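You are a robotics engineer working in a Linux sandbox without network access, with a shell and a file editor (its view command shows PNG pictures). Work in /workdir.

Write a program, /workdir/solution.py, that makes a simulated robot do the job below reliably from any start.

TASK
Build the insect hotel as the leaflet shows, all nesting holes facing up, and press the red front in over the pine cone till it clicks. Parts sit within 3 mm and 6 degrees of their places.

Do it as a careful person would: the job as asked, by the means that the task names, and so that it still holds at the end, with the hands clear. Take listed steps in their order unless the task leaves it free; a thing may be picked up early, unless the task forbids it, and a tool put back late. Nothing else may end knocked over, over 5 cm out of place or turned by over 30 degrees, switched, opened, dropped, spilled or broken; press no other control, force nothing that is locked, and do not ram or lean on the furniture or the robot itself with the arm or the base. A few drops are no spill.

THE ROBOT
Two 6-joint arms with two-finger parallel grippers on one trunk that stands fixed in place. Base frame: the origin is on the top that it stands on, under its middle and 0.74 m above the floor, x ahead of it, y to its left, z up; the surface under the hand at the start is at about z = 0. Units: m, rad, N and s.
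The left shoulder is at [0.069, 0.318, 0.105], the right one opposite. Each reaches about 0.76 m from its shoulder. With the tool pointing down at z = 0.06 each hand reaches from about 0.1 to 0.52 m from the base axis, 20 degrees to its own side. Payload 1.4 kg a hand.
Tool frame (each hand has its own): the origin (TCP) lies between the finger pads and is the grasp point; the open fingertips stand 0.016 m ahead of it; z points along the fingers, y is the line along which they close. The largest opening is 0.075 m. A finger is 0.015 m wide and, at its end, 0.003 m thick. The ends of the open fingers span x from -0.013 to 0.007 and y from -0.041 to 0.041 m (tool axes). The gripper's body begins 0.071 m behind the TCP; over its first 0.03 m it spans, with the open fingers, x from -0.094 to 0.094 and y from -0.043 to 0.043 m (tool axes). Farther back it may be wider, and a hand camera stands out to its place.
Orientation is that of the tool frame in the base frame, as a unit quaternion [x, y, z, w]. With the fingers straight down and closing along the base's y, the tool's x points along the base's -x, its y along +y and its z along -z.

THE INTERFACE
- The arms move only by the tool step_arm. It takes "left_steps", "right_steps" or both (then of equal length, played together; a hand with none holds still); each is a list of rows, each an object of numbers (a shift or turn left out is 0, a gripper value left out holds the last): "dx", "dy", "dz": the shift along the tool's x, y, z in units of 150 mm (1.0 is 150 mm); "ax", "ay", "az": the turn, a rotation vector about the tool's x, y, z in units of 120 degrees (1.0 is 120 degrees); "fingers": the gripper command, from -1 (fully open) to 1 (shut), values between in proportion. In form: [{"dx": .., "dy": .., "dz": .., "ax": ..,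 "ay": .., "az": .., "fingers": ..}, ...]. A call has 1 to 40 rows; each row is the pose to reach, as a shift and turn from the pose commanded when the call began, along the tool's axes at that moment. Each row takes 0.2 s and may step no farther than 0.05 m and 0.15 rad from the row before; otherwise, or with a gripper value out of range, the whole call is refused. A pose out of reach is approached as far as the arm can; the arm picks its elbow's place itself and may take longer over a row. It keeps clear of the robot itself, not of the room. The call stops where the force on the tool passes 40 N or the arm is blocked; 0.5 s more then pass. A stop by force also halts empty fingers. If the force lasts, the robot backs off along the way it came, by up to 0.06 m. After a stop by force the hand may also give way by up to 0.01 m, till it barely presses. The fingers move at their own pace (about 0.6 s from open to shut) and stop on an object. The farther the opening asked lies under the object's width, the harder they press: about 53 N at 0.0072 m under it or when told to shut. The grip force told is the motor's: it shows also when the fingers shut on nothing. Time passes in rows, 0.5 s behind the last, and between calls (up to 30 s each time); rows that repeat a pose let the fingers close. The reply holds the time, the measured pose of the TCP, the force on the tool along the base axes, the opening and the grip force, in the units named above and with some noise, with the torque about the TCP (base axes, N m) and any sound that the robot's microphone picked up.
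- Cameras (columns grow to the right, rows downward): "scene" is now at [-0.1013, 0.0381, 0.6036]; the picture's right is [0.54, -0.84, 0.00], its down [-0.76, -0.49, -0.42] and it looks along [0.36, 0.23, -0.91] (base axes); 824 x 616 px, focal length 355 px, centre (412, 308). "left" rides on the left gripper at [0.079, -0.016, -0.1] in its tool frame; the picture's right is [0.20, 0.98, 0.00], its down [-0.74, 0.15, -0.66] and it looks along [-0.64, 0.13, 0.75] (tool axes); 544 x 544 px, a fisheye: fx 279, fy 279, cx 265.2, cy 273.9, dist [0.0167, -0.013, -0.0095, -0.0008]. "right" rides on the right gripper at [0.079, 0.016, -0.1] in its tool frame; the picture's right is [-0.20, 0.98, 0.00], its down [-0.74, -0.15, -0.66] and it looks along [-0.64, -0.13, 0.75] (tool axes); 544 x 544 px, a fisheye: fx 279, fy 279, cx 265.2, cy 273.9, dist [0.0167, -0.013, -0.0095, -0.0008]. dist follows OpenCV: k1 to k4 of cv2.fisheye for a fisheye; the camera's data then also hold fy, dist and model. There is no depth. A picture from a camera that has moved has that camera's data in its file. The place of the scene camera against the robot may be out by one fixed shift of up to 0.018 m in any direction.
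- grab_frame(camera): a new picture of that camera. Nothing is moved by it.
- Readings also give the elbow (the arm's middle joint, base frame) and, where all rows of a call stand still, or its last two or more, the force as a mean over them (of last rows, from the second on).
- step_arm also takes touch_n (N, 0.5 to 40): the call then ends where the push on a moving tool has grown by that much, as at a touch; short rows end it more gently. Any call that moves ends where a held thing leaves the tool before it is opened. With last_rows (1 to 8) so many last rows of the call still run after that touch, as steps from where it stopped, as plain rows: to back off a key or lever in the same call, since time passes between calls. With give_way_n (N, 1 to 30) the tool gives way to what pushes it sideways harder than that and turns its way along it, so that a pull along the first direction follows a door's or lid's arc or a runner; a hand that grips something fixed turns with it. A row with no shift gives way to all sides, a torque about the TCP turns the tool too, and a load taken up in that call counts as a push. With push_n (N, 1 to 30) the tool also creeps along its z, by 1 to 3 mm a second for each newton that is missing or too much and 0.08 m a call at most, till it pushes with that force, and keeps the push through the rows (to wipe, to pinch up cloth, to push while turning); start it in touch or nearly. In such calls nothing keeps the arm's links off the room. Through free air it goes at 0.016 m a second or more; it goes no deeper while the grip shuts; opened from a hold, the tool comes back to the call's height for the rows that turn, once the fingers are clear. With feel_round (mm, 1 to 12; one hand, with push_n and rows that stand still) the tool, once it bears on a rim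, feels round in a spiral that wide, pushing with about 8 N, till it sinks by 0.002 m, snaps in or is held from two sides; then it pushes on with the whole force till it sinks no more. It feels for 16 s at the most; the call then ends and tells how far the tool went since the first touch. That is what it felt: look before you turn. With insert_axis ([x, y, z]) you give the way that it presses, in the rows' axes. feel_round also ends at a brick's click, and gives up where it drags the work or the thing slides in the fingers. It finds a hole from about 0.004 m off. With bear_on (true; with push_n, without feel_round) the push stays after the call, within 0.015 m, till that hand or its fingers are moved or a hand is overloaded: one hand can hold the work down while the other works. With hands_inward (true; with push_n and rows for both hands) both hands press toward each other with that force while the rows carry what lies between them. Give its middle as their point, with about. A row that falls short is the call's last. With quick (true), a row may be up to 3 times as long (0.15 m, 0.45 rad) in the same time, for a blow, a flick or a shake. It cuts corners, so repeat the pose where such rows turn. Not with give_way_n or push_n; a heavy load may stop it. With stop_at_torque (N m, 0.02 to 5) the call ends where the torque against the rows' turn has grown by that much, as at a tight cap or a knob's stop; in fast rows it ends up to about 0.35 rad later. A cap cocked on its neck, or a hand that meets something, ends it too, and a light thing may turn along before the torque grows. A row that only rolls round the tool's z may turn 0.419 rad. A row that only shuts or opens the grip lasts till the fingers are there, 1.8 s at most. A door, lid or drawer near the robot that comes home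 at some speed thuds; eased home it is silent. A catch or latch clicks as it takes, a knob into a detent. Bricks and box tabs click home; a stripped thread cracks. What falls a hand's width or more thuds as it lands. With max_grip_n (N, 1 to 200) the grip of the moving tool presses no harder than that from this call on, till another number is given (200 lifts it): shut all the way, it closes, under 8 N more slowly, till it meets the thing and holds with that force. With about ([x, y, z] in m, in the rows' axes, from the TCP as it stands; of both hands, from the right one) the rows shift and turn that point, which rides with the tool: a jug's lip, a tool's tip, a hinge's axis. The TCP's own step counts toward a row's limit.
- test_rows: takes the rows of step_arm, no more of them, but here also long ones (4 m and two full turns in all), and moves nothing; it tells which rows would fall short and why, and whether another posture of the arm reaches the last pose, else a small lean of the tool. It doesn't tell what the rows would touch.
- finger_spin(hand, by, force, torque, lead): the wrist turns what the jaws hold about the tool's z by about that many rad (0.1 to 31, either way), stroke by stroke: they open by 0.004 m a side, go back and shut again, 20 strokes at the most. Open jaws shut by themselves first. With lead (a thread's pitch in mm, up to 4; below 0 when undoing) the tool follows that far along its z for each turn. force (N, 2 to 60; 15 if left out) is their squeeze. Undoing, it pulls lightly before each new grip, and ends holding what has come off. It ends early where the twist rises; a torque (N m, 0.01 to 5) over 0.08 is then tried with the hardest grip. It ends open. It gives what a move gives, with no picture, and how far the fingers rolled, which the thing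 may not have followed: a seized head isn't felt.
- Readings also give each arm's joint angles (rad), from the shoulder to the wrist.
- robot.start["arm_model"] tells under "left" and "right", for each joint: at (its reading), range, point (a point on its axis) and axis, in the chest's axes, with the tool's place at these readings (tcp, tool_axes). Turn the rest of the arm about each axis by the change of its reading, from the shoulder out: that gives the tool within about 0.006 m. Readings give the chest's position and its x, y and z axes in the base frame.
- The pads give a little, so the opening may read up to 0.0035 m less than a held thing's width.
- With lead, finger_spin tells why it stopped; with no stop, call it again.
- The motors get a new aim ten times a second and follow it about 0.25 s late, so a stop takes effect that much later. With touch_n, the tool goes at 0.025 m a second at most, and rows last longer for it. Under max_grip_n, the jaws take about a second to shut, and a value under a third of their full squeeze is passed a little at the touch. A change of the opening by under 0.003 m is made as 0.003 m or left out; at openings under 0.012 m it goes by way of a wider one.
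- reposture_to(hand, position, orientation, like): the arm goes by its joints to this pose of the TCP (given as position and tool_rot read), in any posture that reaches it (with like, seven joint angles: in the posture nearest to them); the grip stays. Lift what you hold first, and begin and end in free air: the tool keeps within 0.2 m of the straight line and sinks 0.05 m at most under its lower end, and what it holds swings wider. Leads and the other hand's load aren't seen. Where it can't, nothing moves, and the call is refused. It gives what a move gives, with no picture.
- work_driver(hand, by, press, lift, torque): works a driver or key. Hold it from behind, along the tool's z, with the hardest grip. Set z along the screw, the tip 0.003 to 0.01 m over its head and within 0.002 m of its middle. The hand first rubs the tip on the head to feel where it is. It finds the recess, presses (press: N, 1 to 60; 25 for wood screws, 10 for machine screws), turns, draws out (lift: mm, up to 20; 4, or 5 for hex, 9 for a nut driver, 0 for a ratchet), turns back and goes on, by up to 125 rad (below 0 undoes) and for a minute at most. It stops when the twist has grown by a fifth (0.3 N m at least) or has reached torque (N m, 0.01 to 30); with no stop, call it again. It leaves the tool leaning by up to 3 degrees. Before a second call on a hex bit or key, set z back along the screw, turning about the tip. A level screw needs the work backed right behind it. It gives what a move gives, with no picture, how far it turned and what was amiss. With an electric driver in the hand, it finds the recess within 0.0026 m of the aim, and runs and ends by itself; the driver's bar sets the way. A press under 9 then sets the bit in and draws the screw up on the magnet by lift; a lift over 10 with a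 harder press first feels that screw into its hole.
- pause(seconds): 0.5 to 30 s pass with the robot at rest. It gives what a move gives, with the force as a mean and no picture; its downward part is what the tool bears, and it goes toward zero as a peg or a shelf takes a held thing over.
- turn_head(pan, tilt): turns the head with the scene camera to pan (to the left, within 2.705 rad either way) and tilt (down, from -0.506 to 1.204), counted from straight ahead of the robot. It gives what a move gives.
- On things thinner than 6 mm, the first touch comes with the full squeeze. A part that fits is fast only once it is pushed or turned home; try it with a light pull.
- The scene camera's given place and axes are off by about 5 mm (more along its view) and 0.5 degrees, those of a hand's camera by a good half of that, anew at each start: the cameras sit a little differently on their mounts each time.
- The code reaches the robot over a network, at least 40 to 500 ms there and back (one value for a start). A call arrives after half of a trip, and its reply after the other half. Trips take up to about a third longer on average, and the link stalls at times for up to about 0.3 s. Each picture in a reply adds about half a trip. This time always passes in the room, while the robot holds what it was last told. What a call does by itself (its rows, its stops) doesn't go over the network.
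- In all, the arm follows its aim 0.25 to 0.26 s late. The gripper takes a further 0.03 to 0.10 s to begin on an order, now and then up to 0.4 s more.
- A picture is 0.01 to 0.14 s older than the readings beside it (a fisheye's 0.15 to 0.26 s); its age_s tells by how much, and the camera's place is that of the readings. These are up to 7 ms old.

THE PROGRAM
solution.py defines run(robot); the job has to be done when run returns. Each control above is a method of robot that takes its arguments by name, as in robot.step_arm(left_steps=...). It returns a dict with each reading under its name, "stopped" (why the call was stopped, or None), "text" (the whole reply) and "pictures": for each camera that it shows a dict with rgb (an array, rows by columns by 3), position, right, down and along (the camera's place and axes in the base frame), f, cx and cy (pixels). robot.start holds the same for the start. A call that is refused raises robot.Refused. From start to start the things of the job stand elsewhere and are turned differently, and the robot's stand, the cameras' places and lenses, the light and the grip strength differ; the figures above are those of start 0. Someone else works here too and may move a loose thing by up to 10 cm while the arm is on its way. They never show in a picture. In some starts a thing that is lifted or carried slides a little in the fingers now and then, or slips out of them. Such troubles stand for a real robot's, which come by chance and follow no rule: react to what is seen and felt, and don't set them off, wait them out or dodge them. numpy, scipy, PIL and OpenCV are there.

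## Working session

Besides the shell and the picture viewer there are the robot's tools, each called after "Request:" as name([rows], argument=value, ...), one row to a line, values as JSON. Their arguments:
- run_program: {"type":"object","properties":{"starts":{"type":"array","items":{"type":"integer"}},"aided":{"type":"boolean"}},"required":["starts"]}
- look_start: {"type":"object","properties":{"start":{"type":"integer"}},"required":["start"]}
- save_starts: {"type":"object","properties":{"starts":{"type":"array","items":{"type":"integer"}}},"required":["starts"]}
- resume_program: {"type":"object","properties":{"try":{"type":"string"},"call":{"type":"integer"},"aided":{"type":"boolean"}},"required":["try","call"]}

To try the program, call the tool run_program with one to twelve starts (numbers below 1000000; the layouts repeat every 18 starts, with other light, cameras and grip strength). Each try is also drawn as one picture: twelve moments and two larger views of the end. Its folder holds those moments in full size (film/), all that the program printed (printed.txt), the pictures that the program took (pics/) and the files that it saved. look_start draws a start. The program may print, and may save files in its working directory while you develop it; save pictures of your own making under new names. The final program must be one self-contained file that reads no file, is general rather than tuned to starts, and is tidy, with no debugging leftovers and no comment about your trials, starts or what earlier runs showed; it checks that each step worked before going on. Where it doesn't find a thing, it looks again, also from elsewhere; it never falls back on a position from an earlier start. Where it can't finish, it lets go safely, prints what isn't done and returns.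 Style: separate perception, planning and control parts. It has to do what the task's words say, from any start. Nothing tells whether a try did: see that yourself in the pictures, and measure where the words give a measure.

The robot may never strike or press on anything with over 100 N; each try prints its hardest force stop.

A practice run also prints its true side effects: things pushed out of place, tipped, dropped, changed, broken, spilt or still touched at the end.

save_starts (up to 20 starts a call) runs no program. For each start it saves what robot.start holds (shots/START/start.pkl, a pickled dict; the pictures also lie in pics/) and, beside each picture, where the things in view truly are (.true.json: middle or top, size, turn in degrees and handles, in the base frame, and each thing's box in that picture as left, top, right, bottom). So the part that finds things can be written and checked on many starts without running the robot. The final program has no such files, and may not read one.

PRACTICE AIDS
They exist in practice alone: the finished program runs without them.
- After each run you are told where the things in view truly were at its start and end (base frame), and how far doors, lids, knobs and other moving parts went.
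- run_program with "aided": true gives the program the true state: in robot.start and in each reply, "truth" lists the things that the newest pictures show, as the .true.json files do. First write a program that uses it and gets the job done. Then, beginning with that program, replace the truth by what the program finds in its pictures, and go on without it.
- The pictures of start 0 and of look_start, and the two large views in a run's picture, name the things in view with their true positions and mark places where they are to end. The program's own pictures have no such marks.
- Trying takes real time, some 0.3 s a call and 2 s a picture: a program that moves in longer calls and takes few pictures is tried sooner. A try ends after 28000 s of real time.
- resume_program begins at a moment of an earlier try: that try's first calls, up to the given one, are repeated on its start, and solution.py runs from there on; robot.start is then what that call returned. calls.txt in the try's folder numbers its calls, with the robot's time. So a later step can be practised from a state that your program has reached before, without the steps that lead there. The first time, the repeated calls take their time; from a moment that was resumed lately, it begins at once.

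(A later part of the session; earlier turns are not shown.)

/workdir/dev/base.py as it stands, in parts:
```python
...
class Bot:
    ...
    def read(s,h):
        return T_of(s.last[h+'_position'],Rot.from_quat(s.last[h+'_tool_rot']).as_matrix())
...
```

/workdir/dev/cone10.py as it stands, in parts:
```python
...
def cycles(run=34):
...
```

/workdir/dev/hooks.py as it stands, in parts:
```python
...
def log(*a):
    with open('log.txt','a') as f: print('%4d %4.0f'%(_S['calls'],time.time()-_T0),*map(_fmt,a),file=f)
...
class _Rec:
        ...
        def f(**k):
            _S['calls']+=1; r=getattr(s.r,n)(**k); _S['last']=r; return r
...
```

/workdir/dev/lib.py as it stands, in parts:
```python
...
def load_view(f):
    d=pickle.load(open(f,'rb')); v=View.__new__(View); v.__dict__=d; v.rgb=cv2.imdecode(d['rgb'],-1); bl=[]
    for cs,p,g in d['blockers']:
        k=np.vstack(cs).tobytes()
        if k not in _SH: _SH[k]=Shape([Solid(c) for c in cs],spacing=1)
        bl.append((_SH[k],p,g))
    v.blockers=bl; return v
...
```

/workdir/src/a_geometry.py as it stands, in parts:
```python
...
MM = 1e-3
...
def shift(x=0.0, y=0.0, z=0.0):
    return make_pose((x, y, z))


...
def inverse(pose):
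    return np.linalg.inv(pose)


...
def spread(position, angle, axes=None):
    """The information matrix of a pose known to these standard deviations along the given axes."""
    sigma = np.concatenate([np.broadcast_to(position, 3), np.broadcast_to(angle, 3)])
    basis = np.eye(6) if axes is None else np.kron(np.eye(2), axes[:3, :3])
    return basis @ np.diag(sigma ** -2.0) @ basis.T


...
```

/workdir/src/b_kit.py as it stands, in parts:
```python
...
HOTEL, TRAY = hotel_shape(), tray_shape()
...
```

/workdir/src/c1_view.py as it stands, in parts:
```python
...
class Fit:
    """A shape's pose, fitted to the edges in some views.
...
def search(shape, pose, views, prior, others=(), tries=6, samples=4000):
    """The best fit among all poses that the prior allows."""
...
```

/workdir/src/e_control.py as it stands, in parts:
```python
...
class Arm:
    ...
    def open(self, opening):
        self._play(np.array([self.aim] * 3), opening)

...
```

```bash
cd /workdir; cat > dev/cone11.py <<'EOF'
__name__='x'
exec(open('/workdir/dev/cone10.py').read())
for d,c in cycles():
    v=load_view(d+'/views/%03d.pkl'%c['top'][0]['view']); print([t for t in v.truth if t['name'] in('insect hotel case','pine cone')], set(t['name'] for t in v.truth)); break
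rows=[]
for d,c in cycles():
    if 'closely' not in c: continue
    s=int(d.split('start')[-1]); jig=c['in']['jig']; out=[]
    for r in c['top']:
        v=load_view(d+'/views/%03d.pkl'%r['view']); f=Fit(HOTEL,r['hotel'],[v],spread((3*MM,3*MM,2*MM),.01),12); g=Fit(TRAY,jig,[v],spread((3*MM,3*MM,2*MM),.01),12,[(HOTEL,f.pose)])
        out.append((inverse(g.pose)@f.pose@shift(.096))[:2,3]*1e3-[96,0])
    h0=(inverse(jig)@c['in']['hotel']@shift(.096))[:2,3]*1e3-[96,0]
    print(s,c['in']['arm'][0],'hotel before',h0,'after',*out,'in',c['in']['true'][:2]*1e3-[96,0]-h0,'end',c['free']['true'][:2]*1e3-[96,0],c['top'][1]['true'][:2]*1e3-[96,0],'rel',c['free']['true'][:2]*1e3-[96,0]-np.mean(out,0))
EOF
python dev/cone11.py
```

```text
[{'name': 'pine cone', 'centre': [0.391, 0.12, 0.041], 'size': [0.042, 0.042, 0.041], 'yaw': -91.0, 'tilt': 0, 'foot_top_z': [0.02, 0.061]}] {'short divider', 'bamboo tube', 'pine cone', 'nesting brick', 'drilled block', 'reed bundle', 'long divider'}
130 l hotel before [ 0.53 -0.5 ] after [1.71 1.9 ] [1.48 1.09] in [-0.53  1.5 ] end [-0. -0.] [-0. -0.] rel [-1.6 -1.5]
130 l hotel before [ 1.67 -0.15] after [2.41 1.87] [2.63 0.6 ] in [-1.67 -0.85] end [-3.  1.] [-3.  1.] rel [-5.52 -0.24]
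130 l hotel before [ 2.48 -0.02] after [3.59 1.44] [3.44 0.37] in [-1.48 -0.98] end [ 2. -0.] [ 2. -0.] rel [-1.51 -0.9 ]
130 l hotel before [ 3.37 -0.09] after [3.64 1.33] [3.49 0.55] in [0.63 0.09] end [ 5. -0.] [ 5. -0.] rel [ 1.44 -0.94]
131 l hotel before [-0.33 -0.08] after [0.84 1.78] [1.32 0.55] in [-2.67  0.08] end [-3.  0.] [-3.  0.] rel [-4.08 -1.16]
131 l hotel before [0.17 0.35] after [1.48 1.49] [ 2.16 -0.06] in [-2.17 -1.35] end [-0. -2.] [-0. -2.] rel [-1.82 -2.71]
131 l hotel before [ 1.19 -0.07] after [1.95 1.39] [2.28 0.11] in [-0.19 -0.93] end [ 5. -2.] [ 5. -2.] rel [ 2.89 -2.75]
132 r hotel before [ 1.56 -1.58] after [ 0.92 -0.98] [ 0.75 -0.14] in [1.44 0.58] end [ 6. -1.] [ 6. -1.] rel [ 5.16 -0.44]
133 l hotel before [-0.67  0.24] after [0.92 2.68] [1.33 1.27] in [ 0.67 -0.24] end [1. 0.] [1. 0.] rel [-0.13 -1.98]
133 l hotel before [0.68 0.62] after [2.19 2.39] [1.81 1.48] in [-0.68 -0.62] end [ 1. -1.] [ 1. -1.] rel [-1.   -2.93]
133 l hotel before [1.64 0.97] after [3.18 2.32] [3.08 1.21] in [-0.64 -1.97] end [ 5. -1.] [ 5. -1.] rel [ 1.87 -2.76]
134 l hotel before [-1.04  0.74] after [2.15 2.69] [1.66 2.01] in [ 1.04 -0.74] end [3. 2.] [3. 2.] rel [ 1.09 -0.35]
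135 l hotel before [0.36 0.4 ] after [0.27 2.41] [0.42 1.65] in [ 0.64 -0.4 ] end [4. 2.] [4. 2.] rel [ 3.65 -0.03]
136 r hotel before [ 2.63 -1.68] after [ 1.3  -0.49] [0.99 0.13] in [0.37 0.68] end [ 4. -1.] [ 4. -1.] rel [ 2.85 -0.82]
137 l hotel before [0.1  0.01] after [0.69 1.81] [0.15 1.57] in [ 0.9  -0.01] end [ 1. -1.] [ 1. -1.] rel [ 0.58 -2.69]
137 l hotel before [ 1.05 -0.12] after [2.1  1.65] [1.37 1.35] in [-3.05  0.12] end [-1. -0.] [-1. -0.] rel [-2.73 -1.5 ]
137 l hotel before [ 2.28 -0.26] after [3.09 1.64] [2.23 1.43] in [-1.28  0.26] end [ 1. -0.] [ 1. -0.] rel [-1.66 -1.53]
137 l hotel before [ 3.05 -0.09] after [3.22 1.86] [2.77 1.28] in [-2.05 -0.91] end [ 1. -1.] [ 1. -1.] rel [-1.99 -2.57]
137 l hotel before [ 3.58 -0.34] after [4.   1.13] [3.25 0.84] in [-2.58 -0.66] end [ 1. -1.] [ 1. -1.] rel [-2.62 -1.98]
138 l hotel before [-0.04  0.12] after [0.71 2.47] [0.71 1.49] in [ 0.04 -0.12] end [-0. -0.] [-0. -0.] rel [-0.71 -1.98]
138 l hotel before [0.87 0.39] after [0.82 2.47] [0.64 1.62] in [-1.87 -0.39] end [ 1. -0.] [ 1. -0.] rel [ 0.27 -2.04]
144 l hotel before [ 0.54 -0.6 ] after [0.35 2.38] [0.35 1.4 ] in [ 0.46 -1.4 ] end [ 1. -2.] [ 1. -2.] rel [ 0.65 -3.89]
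```

```bash
cd /workdir; cat src/d2_planner.py; sed -n 50,90p src/c4_finder.py; grep -h "shut" runs/034_start13[0-8]/log.txt | head -40
```

```text
def way_up(tools):
    """The direction nearest to straight up in which open fingers come off what lies between them."""
    closing = tools[..., :3, 1]
    return unit([0, 0, 1] - closing * closing[..., 2:])


def hovering(tools, corners):
    """The tool poses, drawn back along their way up till the fingertips are clear of a part with these corners."""
    up = way_up(tools)[..., None, :]
    height = np.sum(corners * up, axis=-1).max(axis=-1) - np.sum(apply(tools, FINGERTIPS) * up, axis=-1).min(axis=-1)
    drawn = tools.copy()
    drawn[..., :3, 3] += up[..., 0, :] * (height[..., None] + 12 * MM)
    return drawn


SCOOPS = np.array([np.eye(4)] + [shift(0, 12 * MM * side, 10 * MM) @ turn(0, -25 * DEG * side)
                                 @ shift(0, -40 * MM * side, -16 * MM) for side in SIDES])


def lower_finger(tools):
    """The side (1 or -1) of the finger that is right under the other one, or 0."""
    return -(tools[..., 2, 1] / 0.9).astype(int)


def scooping(tools):
    """The tool poses for grasps that may be level, at the edge of a board that lies on its key.

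    There the hand slants and opens fully, so that its lower finger goes under the edge and tips the board up.
    """
    return tools @ SCOOPS[lower_finger(tools)]


def drawn_back(tools):
    """Where scooping tools start to slide along the ground."""
    drawn = tools.copy()
    drawn[..., :2, 3] -= 16 * MM * tools[..., :2, 2]
    return drawn


def flanking(point, normal):
    """Tool poses that have the tips of the shut fingers at this point and a flank of them facing along the level normal."""
    yaw = np.arctan2(normal[1], normal[0])
    tools = np.array([turn(2, yaw + side * np.pi / 2) @ turn(1, np.pi + pitch * DEG)
                      for side in SIDES for pitch in range(-40, 50, 10)])
    tips = apply(tools, FINGERTIPS)
    tools[:, :3, 3] = point - np.column_stack([tips[..., :2].mean(axis=1), tips[..., 2].min(axis=1)])
    return tools


class Leg:
    """One carry: the arm takes the thing with `grasp` (the tool in the thing's axes), opened to `opening`.

    It brings it to the pose `station` on the table, or else into its seat; either turned by `symmetry`.
    With a `width` of zero, the shut fingers only shove it there.
    """

    def __init__(self, thing, arm, grasp, width, opening, station, symmetry):
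        self.thing, self.arm, self.grasp, self.width = thing, arm, grasp, width
        self.is_scoop = lower_finger(thing.pose @ grasp) != 0
        self.opening = FULL_OPENING if self.is_scoop else opening
        self.station, self.symmetry = station, symmetry


class Planner:
    """Chooses part, arm and grasp, by way of stations on the table where no one grasp does it all.

    Its cost tables have the axes arm, pose, symmetry and grasp.
    """

    CLEARANCES, RELEASE, ELBOW_ROOM, REGRASP = (18 * MM, 8 * MM), 6 * MM, 0.16, 2.5

    def __init__(self, scene, arms, obstacles, kind):
        self.scene, self.arms, self.obstacles, self.kind = scene, arms, obstacles, kind

    def _costs(self, arm, poses, tools, openings, obstacles, seat=None):
        """What it costs the arm to hold the part in each pose with that tool pose, and to open the fingers there."""
        way = [tools, hovering(tools, apply(poses, self.kind.shape.corners))]
        if seat:
            way += [self.scene.hotel @ step @ inverse(poses[0]) @ tools for step in (seat.above, seat.way[-1])]
        postures = np.array([arm.model.angles(step, 2) for step in way])
        margin, ease = arm.kinematics.margin(postures).min(axis=0), leeway(arm, postures).min(axis=0)
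        frames = arm.model.frames(np.nan_to_num(postures[0]))
        drop = np.maximum(-headroom(frames, openings, obstacles), 0)
        if seat and seat.hand is not None:
            drop = np.where(gap(tools, self.scene.hotel @ seat.hand)[1] < 3 * DEG, 0.0, 1.0)
        crowding = np.clip((-headroom(frames, openings, obstacles, True) - drop) / (10 * MM), 0, 1)
        costs = np.maximum(1 - ease / 0.25, 0) ** 2 + np.maximum(0.04 - ease, 0) / 0.025 + 6 * (ease < 0)
        costs += drop / (15 * MM if seat else 0.6 * MM) + 0.5 * crowding
        costs += 1 + tools[:, 2, 2] + 3 * np.abs(tools[:, 2, 1])
        if seat and self.kind is FRONT:
            costs += np.linalg.norm(frames[:, 3:5, :2, 3] - tools[:, None, :2, 3], axis=2).sum(axis=1) / 0.1
        if seat and self.kind in (BOARD, BLOCK):
            costs += 1.5 * self.REGRASP * (tools[:, 2, 2] > -np.cos(36 * DEG))
        for setback in arm.setbacks:
            distance = np.linalg.norm(tools[:, :2, 3] - setback[:2, 3], axis=1)
            costs += 3 * np.exp(-(distance / 0.025) ** 2 - (gap(tools, setback)[1] / 0.35) ** 2)
        return np.where((margin > 0.04) & (ease > -0.12) & (drop <= (seat.drop if seat else 3 * MM)), costs, np.inf)

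    def _table(self, poses, clearance, without=None, seat=None):
        """The costs of all grasps of the part in these poses, with the fingers opened by so much."""
        kind = self.kind
        tools = poses[:, None, None] @ (kind.symmetries[:, None] @ kind.grasps)
        costs = np.full((len(self.arms), *tools.shape[:3]), np.inf)
        scoops = (lower_finger(tools) != 0) & kind.at_thin_edge & (without is not None)
        tools[scoops] = scooping(tools[scoops])
        for arm, table in zip(self.arms, costs):
            chosen = np.argwhere((tools[..., 2, 2] < -0.3) & (scoops | (np.abs(tools[..., 2, 1]) < (0.75 if without else 0.55))))
            chosen = chosen[arm.kinematics.margin(arm.kinematics.angles(tools[tuple(chosen.T)])) > -0.03]
            obstacles = self.obstacles(arm, without)
            for first in range(0, len(chosen), 1000):
                index = pose, _, grasp = tuple(chosen[first:first + 1000].T)
                openings = np.where(scoops[index], FULL_OPENING, np.minimum(kind.widths[grasp] + clearance, FULL_OPENING))
                table[index] = self._costs(arm, poses[pose], tools[index], openings, obstacles, seat)
            index = np.nonzero(scoops & np.isfinite(table))
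            if len(index[0]):
                at_start = self._costs(arm, poses[index[0]], drawn_back(tools[index]), FULL_OPENING, obstacles)
                table[index] = np.maximum(table[index], at_start)
        return costs

    def _stations(self, without=None):
        """Poses in which the part can be put down on free and even ground."""
        kind, obstacles = self.kind, Obstacles(self.scene.bodies(without))
        places = apply(self.scene.jig, grid(*WORK_AREA, 0.015))
        places[:, 2] = self.scene.ground(places)
        reach = np.min([np.linalg.norm(places[:, :2] - arm.kinematics.base[:2], axis=1) for arm in self.arms], axis=0)
        places = places[(reach > 0.17) & (reach < 0.42) & (places[:, 2] < (MAT_TOP + 1) * MM)]
        stations = []
        for rest in kind.rests:
            turns = len(kind.symmetries) if rest is UPRIGHT else 1
            for yaw in np.arange(0, 360 / turns, 30) * DEG:
                pose = shift(z=-apply(rest, kind.shape.corners)[:, 2].min()) @ turn(2, yaw) @ rest
                footprint = places[:, None] + apply(pose, kind.inside) * 1.15
                free = places[(obstacles.height(footprint, 3).max(axis=1) < places[:, 2] + 2 * MM)
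                              & (np.abs(self.scene.off_the_mat(footprint)).min(axis=1) > 10 * MM)
                              & (np.ptp(self.scene.ground(footprint), axis=1) == 0)]
                if len(free):
                    middle = np.linalg.norm(free - [0.2, 0, 0], axis=1).argmin()
                    stations += [make_pose(place) @ pose for place in free[spread_out(free, middle, 40 if turns > 2 else 14)]]
        return np.reshape(stations, (-1, 4, 4))

    def _best_leg(self, things, targets, stations):
        """The cheapest leg and its cost, given the cost table of the places to go to: the seat, then the stations."""
        best, least = None, np.inf
        onward = targets.min(axis=(1, 2))[:, None, None] + self.kind.grasp_costs
        for thing, (narrow, clearance) in itertools.product(things, enumerate(self.CLEARANCES)):
            costs = self._table(thing.pose[None], clearance, thing) + onward + 0.7 * narrow + thing.troubles
            if costs.min() < least:
                least = costs.min()
                arm, _, symmetry, grasp = np.unravel_index(costs.argmin(), costs.shape)
                target, turned = np.unravel_index(targets[arm, ..., grasp].argmin(), targets.shape[1:3])
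                symmetry, width = self.kind.symmetries[symmetry], self.kind.widths[grasp]
                best = Leg(thing, self.arms[arm], symmetry @ self.kind.grasps[grasp], width, min(width + clearance, FULL_OPENING),
                           stations[target - 1] if target else None, self.kind.symmetries[turned] @ inverse(symmetry))
        return best, least

    def toward(self, seat, things):
        """The first leg of the best way to get one of these things into the seat, or None."""
        only = things[0] if len(things) == 1 else None
        targets = into_seat = self._table((self.scene.hotel @ seat.pose)[None], self.RELEASE, only, seat)
        leg, cost = self._best_leg(things, into_seat, None)
        if cost > self.REGRASP + 1:
            stations = self._stations()
            at_stations = self._table(stations, self.CLEARANCES[0])
            for _ in range(4):
                onward = at_stations + targets.min(axis=(1, 2))[:, None, None] + self.kind.grasp_costs
                targets = np.hstack([into_seat, at_stations + onward.min(axis=(0, 2, 3))[:, None, None] + self.REGRASP])
            leg, cost = self._best_leg(things, targets, stations)
        log("plan", self.kind.name, cost, into_seat.min(axis=(1, 2, 3)))  # dev
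        return leg

    def aside(self, thing, place):
        """A leg that only takes this part well away from a place, or None."""
        stations = self._stations()
        stations = stations[np.linalg.norm(stations[:, :3, 3] - place, axis=1) > self.ELBOW_ROOM]
        costs = self._table(np.array([thing.pose, *stations]), self.CLEARANCES[0])
        costs[:, 0] = np.inf
        costs[:, 1:] += self.REGRASP * (1 - stations[:, 2, 2, None, None])
        return self._best_leg([thing], costs, stations)[0]

    def shove(self, thing):
        """For a flat part that no hand can take, a leg that shoves it to where one is likely to, or None."""
        obstacles, points = Obstacles(self.scene.bodies(thing)), apply(thing.pose, self.kind.shape.points)
        ground, best, least = self.scene.ground(thing.position[None])[0], None, np.inf
        axes = [unit(side * axis * [1, 1, 0]) for axis in thing.pose[:3, :3].T for side in SIDES if abs(axis[2]) < 0.5]
        for normal, offset, length in itertools.product(axes, (-0.025, 0, 0.025), (0.05, 0.1, 0.15)):
            behind = ((points - thing.position) @ normal).min() - 12 * MM
            start = thing.position + behind * normal + offset * np.cross([0, 0, 1], normal)
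            moves = np.outer(np.linspace(0, length, 16), unit(thing.position - start))
            track = apply(inverse(self.scene.jig), thing.position + moves)[:, :2]
            outside = np.abs(track - np.clip(track, *WORK_AREA.T)).sum(axis=1)
            if outside[-1] > outside[0] or obstacles.headroom(points + moves[4:, None], 0).min() < -4 * MM:
                continue
            goal = shift(*moves[-1, :2], self.scene.ground(thing.position + moves[-1:])[0] - ground) @ thing.pose
            doubts = nudged(goal, [[0, 0, 0, 0, 0, yaw] for yaw in (-0.2, 0, 0.2)])
            onward = np.minimum(self._table(doubts, self.CLEARANCES[0], thing).min(axis=(0, 2, 3)), 12).mean() + 5 * length
            tools = flanking(np.append(start[:2], ground + 4 * MM), normal)
            for arm in self.arms if onward < least else ():
                room = self.obstacles(arm, thing)
                costs = onward + np.max([self._costs(arm, thing.pose[None], shift(*move) @ tools, 0.0, room)
                                         for move in moves[::3]], axis=0)
                if costs.min() < least:
                    least, grasp = costs.min(), inverse(thing.pose) @ tools[costs.argmin()]
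                    best = Leg(thing, arm, grasp, 0.0, 0.0, goal, np.eye(4))
        log("shove", least)  # dev
        return best

    def refuge(self, arm):
        """A station at which the arm can put down what it holds, or None."""
        poses = (self._stations(arm.held)[:, None] @ self.kind.symmetries).reshape(-1, 4, 4)
        poses = poses[(poses @ inverse(arm.grip))[:, 2, 2] < -0.3]
        opening = min(arm.opening + self.CLEARANCES[0], FULL_OPENING)
        costs = self._costs(arm, poses, poses @ inverse(arm.grip), opening, self.obstacles(arm, arm.held))
        return poses[costs.argmin()] if np.isfinite(costs).any() else None
        if fit.support > 0.45 and len(dark) > 1 and len(light) > 2:
            answer = judge_key(dark, light) if kind is BOARD else judge_holes(dark, light, kind.colour)
            log("    marks", kind.name, pose, clearness, answer)  # dev
            verdict += clearness * answer * (2 if answer > 0 else min(clearness, 1))
    return verdict


def cone_axis(middle, views, others):
    """The direction from the pine cone's smooth base to its tip: the one round which its scales run in rings."""
    around = np.vstack([[0, 0, 1], Rotation.random(600, random_state=0).apply([0, 0, 1])])
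    axes = around[(around[:, 2] == 1) | (np.abs(around[:, 2] + 0.15) < 0.65)]
    points, rings, scores = middle + 18 * MM * around, np.cross(axes[:, None], around), np.zeros(len(axes))
    for view in views:
        seen = (around @ unit(view.eye - middle) > 0.5) & view.shows(points, others)
        if seen.sum() >= 20:
            pixels = view.project(points[seen])
            x, y = np.moveaxis(unit(view.project(points[seen] + MM * rings[:, seen]) - pixels + 1e-9), -1, 0)
            scores += np.sum(sample(view.edge_map(1.5), pixels[None]) * np.dstack([y * y - x * x, -2 * x * y]), axis=(1, 2))
            fine, coarse = (cv2.GaussianBlur(np.log(view.rgb[..., 1] + 5.0), (0, 0), blur) for blur in (0.7, 2))
            roughness = sample(cv2.GaussianBlur(np.abs(fine - coarse), (0, 0), 2), pixels[None])[0] + 1e-6
            scores += (axes @ around[seen].T < -0.85) @ (1.3 - 2 * roughness / np.percentile(roughness, 70))
    return axes[0 if scores[0] >= 0.3 * scores.max() else scores.argmax()]


def fit_cone(scene, place, views, others):
    """The fit of the pine cone near a place. It is nearly a ball, so its scales have to tell how it lies."""
    edged, pose = [view.for_edges_of(CONE) for view in views], shift(*place[:2], scene.ground(place[None])[0] - CONE.bottom)
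    fit = search(CONE.shape, pose, edged, spread((6 * MM, 6 * MM, 0.5 * MM), 0.005), others, 2, 400)
    x, y, z = cone_axis(fit.pose[:3, 3], views, others)
    if z == 1:
        return fit
    return Fit(CONE.shape, fit.pose @ turn(2, np.arctan2(y, x)) @ turn(1, np.arccos(z)), edged, spread(3 * MM, 0.02), 6, others)


class Finder:
    """Finds parts in a set of views: colours that agree from all sides propose places, edges confirm them."""

    CORNER, CELL, CELLS = np.array([-0.27, -0.62, 0.004]), np.array([0.007, 0.007, 0.012]), (80, 178, 8)
    RESTING, LEANING = spread((7 * MM, 7 * MM, 0.3 * MM), (0.005, 0.005, 0.1)), spread(6 * MM, 0.17)

    def __init__(self, scene, views):
  84  402 shut 40.9 41 [0.4 0.7 -2.9 0.9 -0.3 4.6]
 110  456 shut 40.5 40 [-1.3 0.2 -2.4 0.6 6.5 1.0]
 127  495 shut 39.9 41 [-0.3 -0.6 -2.8 2.1 3.4 3.4]
 152  548 shut 40.3 40 [1.23 -0.29 -0.63 -1.67 -1.49 -2.12]
 171  582 shut 40.1 41 [0.3 1.2 0.2 3.6 0.3 -0.1]
 196  638 shut 39.5 40 [-0.37 -0.53 -1.03 2.52 0.67 -0.71]
 215  681 shut 39.5 41 [-1.6 0.2 1.1 -1.4 -4.9 1.5]
 247  791 shut 47.1 47.5 [-0.5 -0.5 -2.9 2.3 7.6 1.8]
  78  351 shut 39.8 41 [-0.0 0.5 -2.9 1.3 3.7 2.7]
 106  410 shut 39 40 [0.44 -0.00 -1.13 -0.65 -0.83 1.59]
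 123  444 shut 40.8 41 [0.72 -0.68 -2.15 -2.50 1.51 -0.95]
 152  508 shut 40.3 40 [-1.41 0.95 -1.92 0.21 1.12 0.16]
 169  544 shut 40.3 41 [-0.8 -0.4 -3.0 -0.7 7.9 0.6]
  78  346 shut 39.6 41 [-1.1 0.1 -3.0 0.0 3.5 -2.5]
  78  433 shut 40.7 41 [-1.04 0.32 -2.55 0.55 2.01 0.11]
 104  481 shut 40 40 [-0.44 0.23 0.92 0.69 0.96 -2.15]
 120  516 shut 40.7 41 [-0.9 0.5 -2.3 -1.8 4.3 5.3]
 145  570 shut 40.3 40 [-1.7 0.3 -1.8 3.8 2.8 -0.9]
 161  602 shut 40.7 41 [-0.8 -0.1 -3.0 -2.6 4.9 4.6]
 196  700 shut 47 47.5 [-0.3 0.6 2.6 7.5 -2.1 -1.7]
  99  445 shut 40.9 41 [-0.26 -0.16 -3.19 -1.00 2.10 2.20]
  90  387 shut 40 41 [-0.68 -0.02 -2.10 1.40 1.53 3.11]
 125  475 shut 47 47.5 [-0.5 0.7 -2.6 -2.6 4.1 0.9]
  81  345 shut 0 41 [-0.0 0.6 14.5 14.1 -25.4 1.0]
 112  424 shut 40.5 41 [-0.6 -2.4 -0.0 -3.7 -0.7 0.3]
 147  500 shut 40.5 41 [-0.4 -0.4 -3.4 -4.8 -3.9 -4.9]
 175  547 shut 32.3 40 [1.1 1.1 6.7 7.8 -13.9 -0.7]
  82  345 shut 39.5 41 [-0.35 0.04 -1.96 -0.56 -2.06 2.08]
 107  391 shut 39 40 [-0.9 -0.4 0.3 -1.0 -3.6 -5.3]
 123  425 shut 41 41 [-0.4 -0.1 -3.6 1.3 3.7 -1.9]
 148  473 shut 40.3 40 [-0.4 0.3 -1.7 4.3 2.8 -1.6]
 164  511 shut 40 41 [-1.3 0.6 -3.1 -3.3 5.2 0.0]
 189  561 shut 39 40 [-1.3 0.5 -1.7 -3.3 0.5 -3.1]
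 207  595 shut 40 41 [-0.37 -0.34 -1.58 0.25 0.80 0.22]
 232  651 shut 39 40 [-0.50 -0.02 -1.21 -1.28 -2.08 -0.31]
 248  689 shut 39.8 41 [-0.8 -0.7 -2.6 -3.8 3.7 3.9]
  77  306 shut 40.1 41 [0.7 -0.0 -2.0 1.6 3.2 1.8]
 102  358 shut 39.5 40 [-0.6 -0.7 -1.9 2.1 6.4 -0.5]
 119  396 shut 40.1 41 [-0.5 0.1 -1.8 -3.3 3.0 2.4]
```

```bash
cd /workdir; grep -h -B8 -A6 "shut 0 41" runs/034_start13[56]/log.txt | cut -c1-220; echo; for s in 130 131 133 137; do grep -h "at grasp" runs/034_start$s/log.txt | cut -c1-120; done; python - <<'EOF'
import glob,re,numpy as np,collections
D=collections.defaultdict(list)
for f in glob.glob('/workdir/runs/033_*/log.txt'):
    k=None
    for l in open(f):
        m=re.search(r'LEG (\w+ \w+)',l)
        if m: k=m.group(1)
        m=re.search(r'at grasp \[(.*?)\]',l)
        if m: D[k].append([float(x) for x in m.group(1).split()])
for k,v in D.items(): print(k,len(v),np.mean(v,0).round(1),np.std(v,0).round(1))
EOF
```

```text
  65  295 plan pine cone 3.52 [inf 0.6]
  67  313 bearings left 0.801 267 [-0.3 0.5 1.1 2.6 -5.9 2.1]
  72  327 bearings right 0.565 243 [-1.8 1.1 -1.5 1.9 -1.3 13.0]
  72  327 ends pine cone <473.7 58.7 32.9 yaw0.0 lean-0.0,0.0> TRUE-believed [1.12 0.35 0.07] tilt 0 []
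  72  328 plan pine cone 2.54 [inf 0.6]
  72  328 LEG pine cone right <473.7 58.7 32.9 yaw0.0 lean-0.0,0.0> grasp <470.0 56.5 39.8 yaw-150.0 lean21.5,12.2 DOWN> to None
  74  332 closely pine cone <470.3 57.1 32.9 yaw-5.3 lean-0.0,0.0> 0.542 0.967 [-3.4 -1.6 -0.1 0.2 -0.4 -93.4] 27
  80  338 at grasp [-1.67 -1.08 1.59] TRUE-believed [4.5 1.9 0.1] tilt 0 []
  81  345 shut 0 41 [-0.0 0.6 14.5 14.1 -25.4 1.0]
  83  348 forget pine cone <470.3 57.1 32.9 yaw-5.3 lean-0.0,0.0>
  83  348 MISHAP the fingers didn't close on the pine cone
  88  360 bearings left 0.752 433 [-1.4 0.4 -2.9 8.0 3.3 -2.3]
  91  368 bearings right 0.858 275 [-0.3 -0.5 0.4 0.1 1.8 -4.2]
  93  371 bearings right 0.923 83 [0.05 -0.09 0.25 2.49 -0.53 -1.16]
  93  372   examined pine cone <489.2 68.7 32.6 yaw0.0 lean-0.0,-0.0> 0.623 0.96 1

  83  398 at grasp [-0.00 -0.01 -1.29] TRUE-believed [-0.20 1.41 0.49] tilt 0 []
 109  453 at grasp [-0.7 -0.3 4.9] TRUE-believed [0.00 -0.00 0.50] tilt 0 []
 126  492 at grasp [0.48 -0.25 0.01] TRUE-believed [-2.62 1.21 0.58] tilt 0 []
 151  545 at grasp [0.61 0.11 0.88] TRUE-believed [0.00 0.00 0.50] tilt 0 []
 170  581 at grasp [0.41 1.41 1.81] TRUE-believed [-1.95 1.31 0.57] tilt 0 []
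 195  634 at grasp [-0.7 -0.9 5.5] TRUE-believed [0.00 0.00 0.50] tilt 0 []
 214  679 at grasp [-0.72 0.32 2.80] TRUE-believed [0.05 -0.98 0.39] tilt 0 []
 239  735 at grasp [-1.3 -0.1 9.2] TRUE-believed [0.00 0.00 0.50] tilt 0 []
 246  789 at grasp [-0.22 -0.98 -1.46] TRUE-believed [-0.53 0.35 -1.05] tilt 0 []
  77  348 at grasp [-0.05 0.38 -0.05] TRUE-believed [-0.34 2.58 1.21] tilt 0 []
 105  408 at grasp [0.31 -0.10 1.75] TRUE-believed [0.00 0.00 0.50] tilt 0 []
 122  442 at grasp [0.69 -0.80 -0.30] TRUE-believed [-0.23 1.46 0.56] tilt 0 []
 151  505 at grasp [-2.09 1.46 2.73] TRUE-believed [0.00 0.00 0.50] tilt 0 []
 168  542 at grasp [0.16 -0.44 -0.08] TRUE-believed [-0.19 0.49 0.54] tilt 0 []
 196  605 at grasp [-2.9 1.6 10.7] TRUE-believed [0.00 0.00 0.50] tilt 0 []
  77  431 at grasp [-0.96 0.44 -0.06] TRUE-believed [1.16 0.66 -0.14] tilt 0 []
 103  478 at grasp [-1.5 0.5 7.5] TRUE-believed [0.00 0.00 0.50] tilt 0 []
 119  514 at grasp [-0.84 0.81 0.93] TRUE-believed [1.46 -1.10 0.46] tilt 0 []
 144  567 at grasp [-1.8 0.7 7.5] TRUE-believed [0.00 0.00 0.50] tilt 0 []
 160  600 at grasp [-0.91 -0.32 -0.44] TRUE-believed [1.94 -0.59 0.48] tilt 0 []
 185  654 at grasp [-2.1 1.5 9.8] TRUE-believed [1.00 0.00 0.50] tilt 0 []
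 195  697 at grasp [0.34 1.20 3.03] TRUE-believed [-0.50 -0.04 -0.46] tilt 0 []
  81  343 at grasp [0.33 -0.11 -0.06] TRUE-believed [-0.27 0.79 0.35] tilt 0 []
 106  389 at grasp [-2.0 0.2 3.6] TRUE-believed [0.00 0.00 0.50] tilt 0 []
 122  422 at grasp [0.07 -0.42 -0.93] TRUE-believed [-0.69 1.15 0.48] tilt 0 []
 147  471 at grasp [-0.54 0.01 -0.12] TRUE-believed [0.00 0.00 0.50] tilt 0 []
 163  509 at grasp [-0.65 0.99 -0.88] TRUE-believed [-0.20 -2.51 0.35] tilt 0 []
 188  558 at grasp [-1.12 -0.51 0.42] TRUE-believed [0.00 0.00 0.50] tilt 0 []
 206  593 at grasp [0.60 -0.03 0.81] TRUE-believed [-0.27 1.33 0.43] tilt 0 []
 231  648 at grasp [-1.32 -0.22 0.85] TRUE-believed [0.00 0.00 0.50] tilt 0 []
 247  686 at grasp [-0.72 -0.51 -1.20] TRUE-believed [-0.70 1.00 0.50] tilt 0 []
short divider 10 [-0.5 -0.1 -0.7] [0.6 0.7 0.5]
long divider 11 [-0.1 -0.2  0.2] [0.7 0.7 1.1]
bamboo tube 95 [-0.2  0.  -0.3] [0.6 0.6 1. ]
drilled block 35 [-0.5 -0.1 -0.3] [0.6 0.4 0.9]
nesting brick 15 [-0.  -0.1  2. ] [0.9 0.7 6.6]
reed bundle 10 [ 0.   0.2 -0.4] [0.6 0.7 0.9]
pine cone 10 [-0.2 -0.3 -0.3] [0.5 0.8 0.7]
red front 11 [0.3 0.2 0.7] [0.7 0.8 1.4]
roof board 39 [-0.3  0.2 -0.2] [0.6 0.8 0.9]
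```

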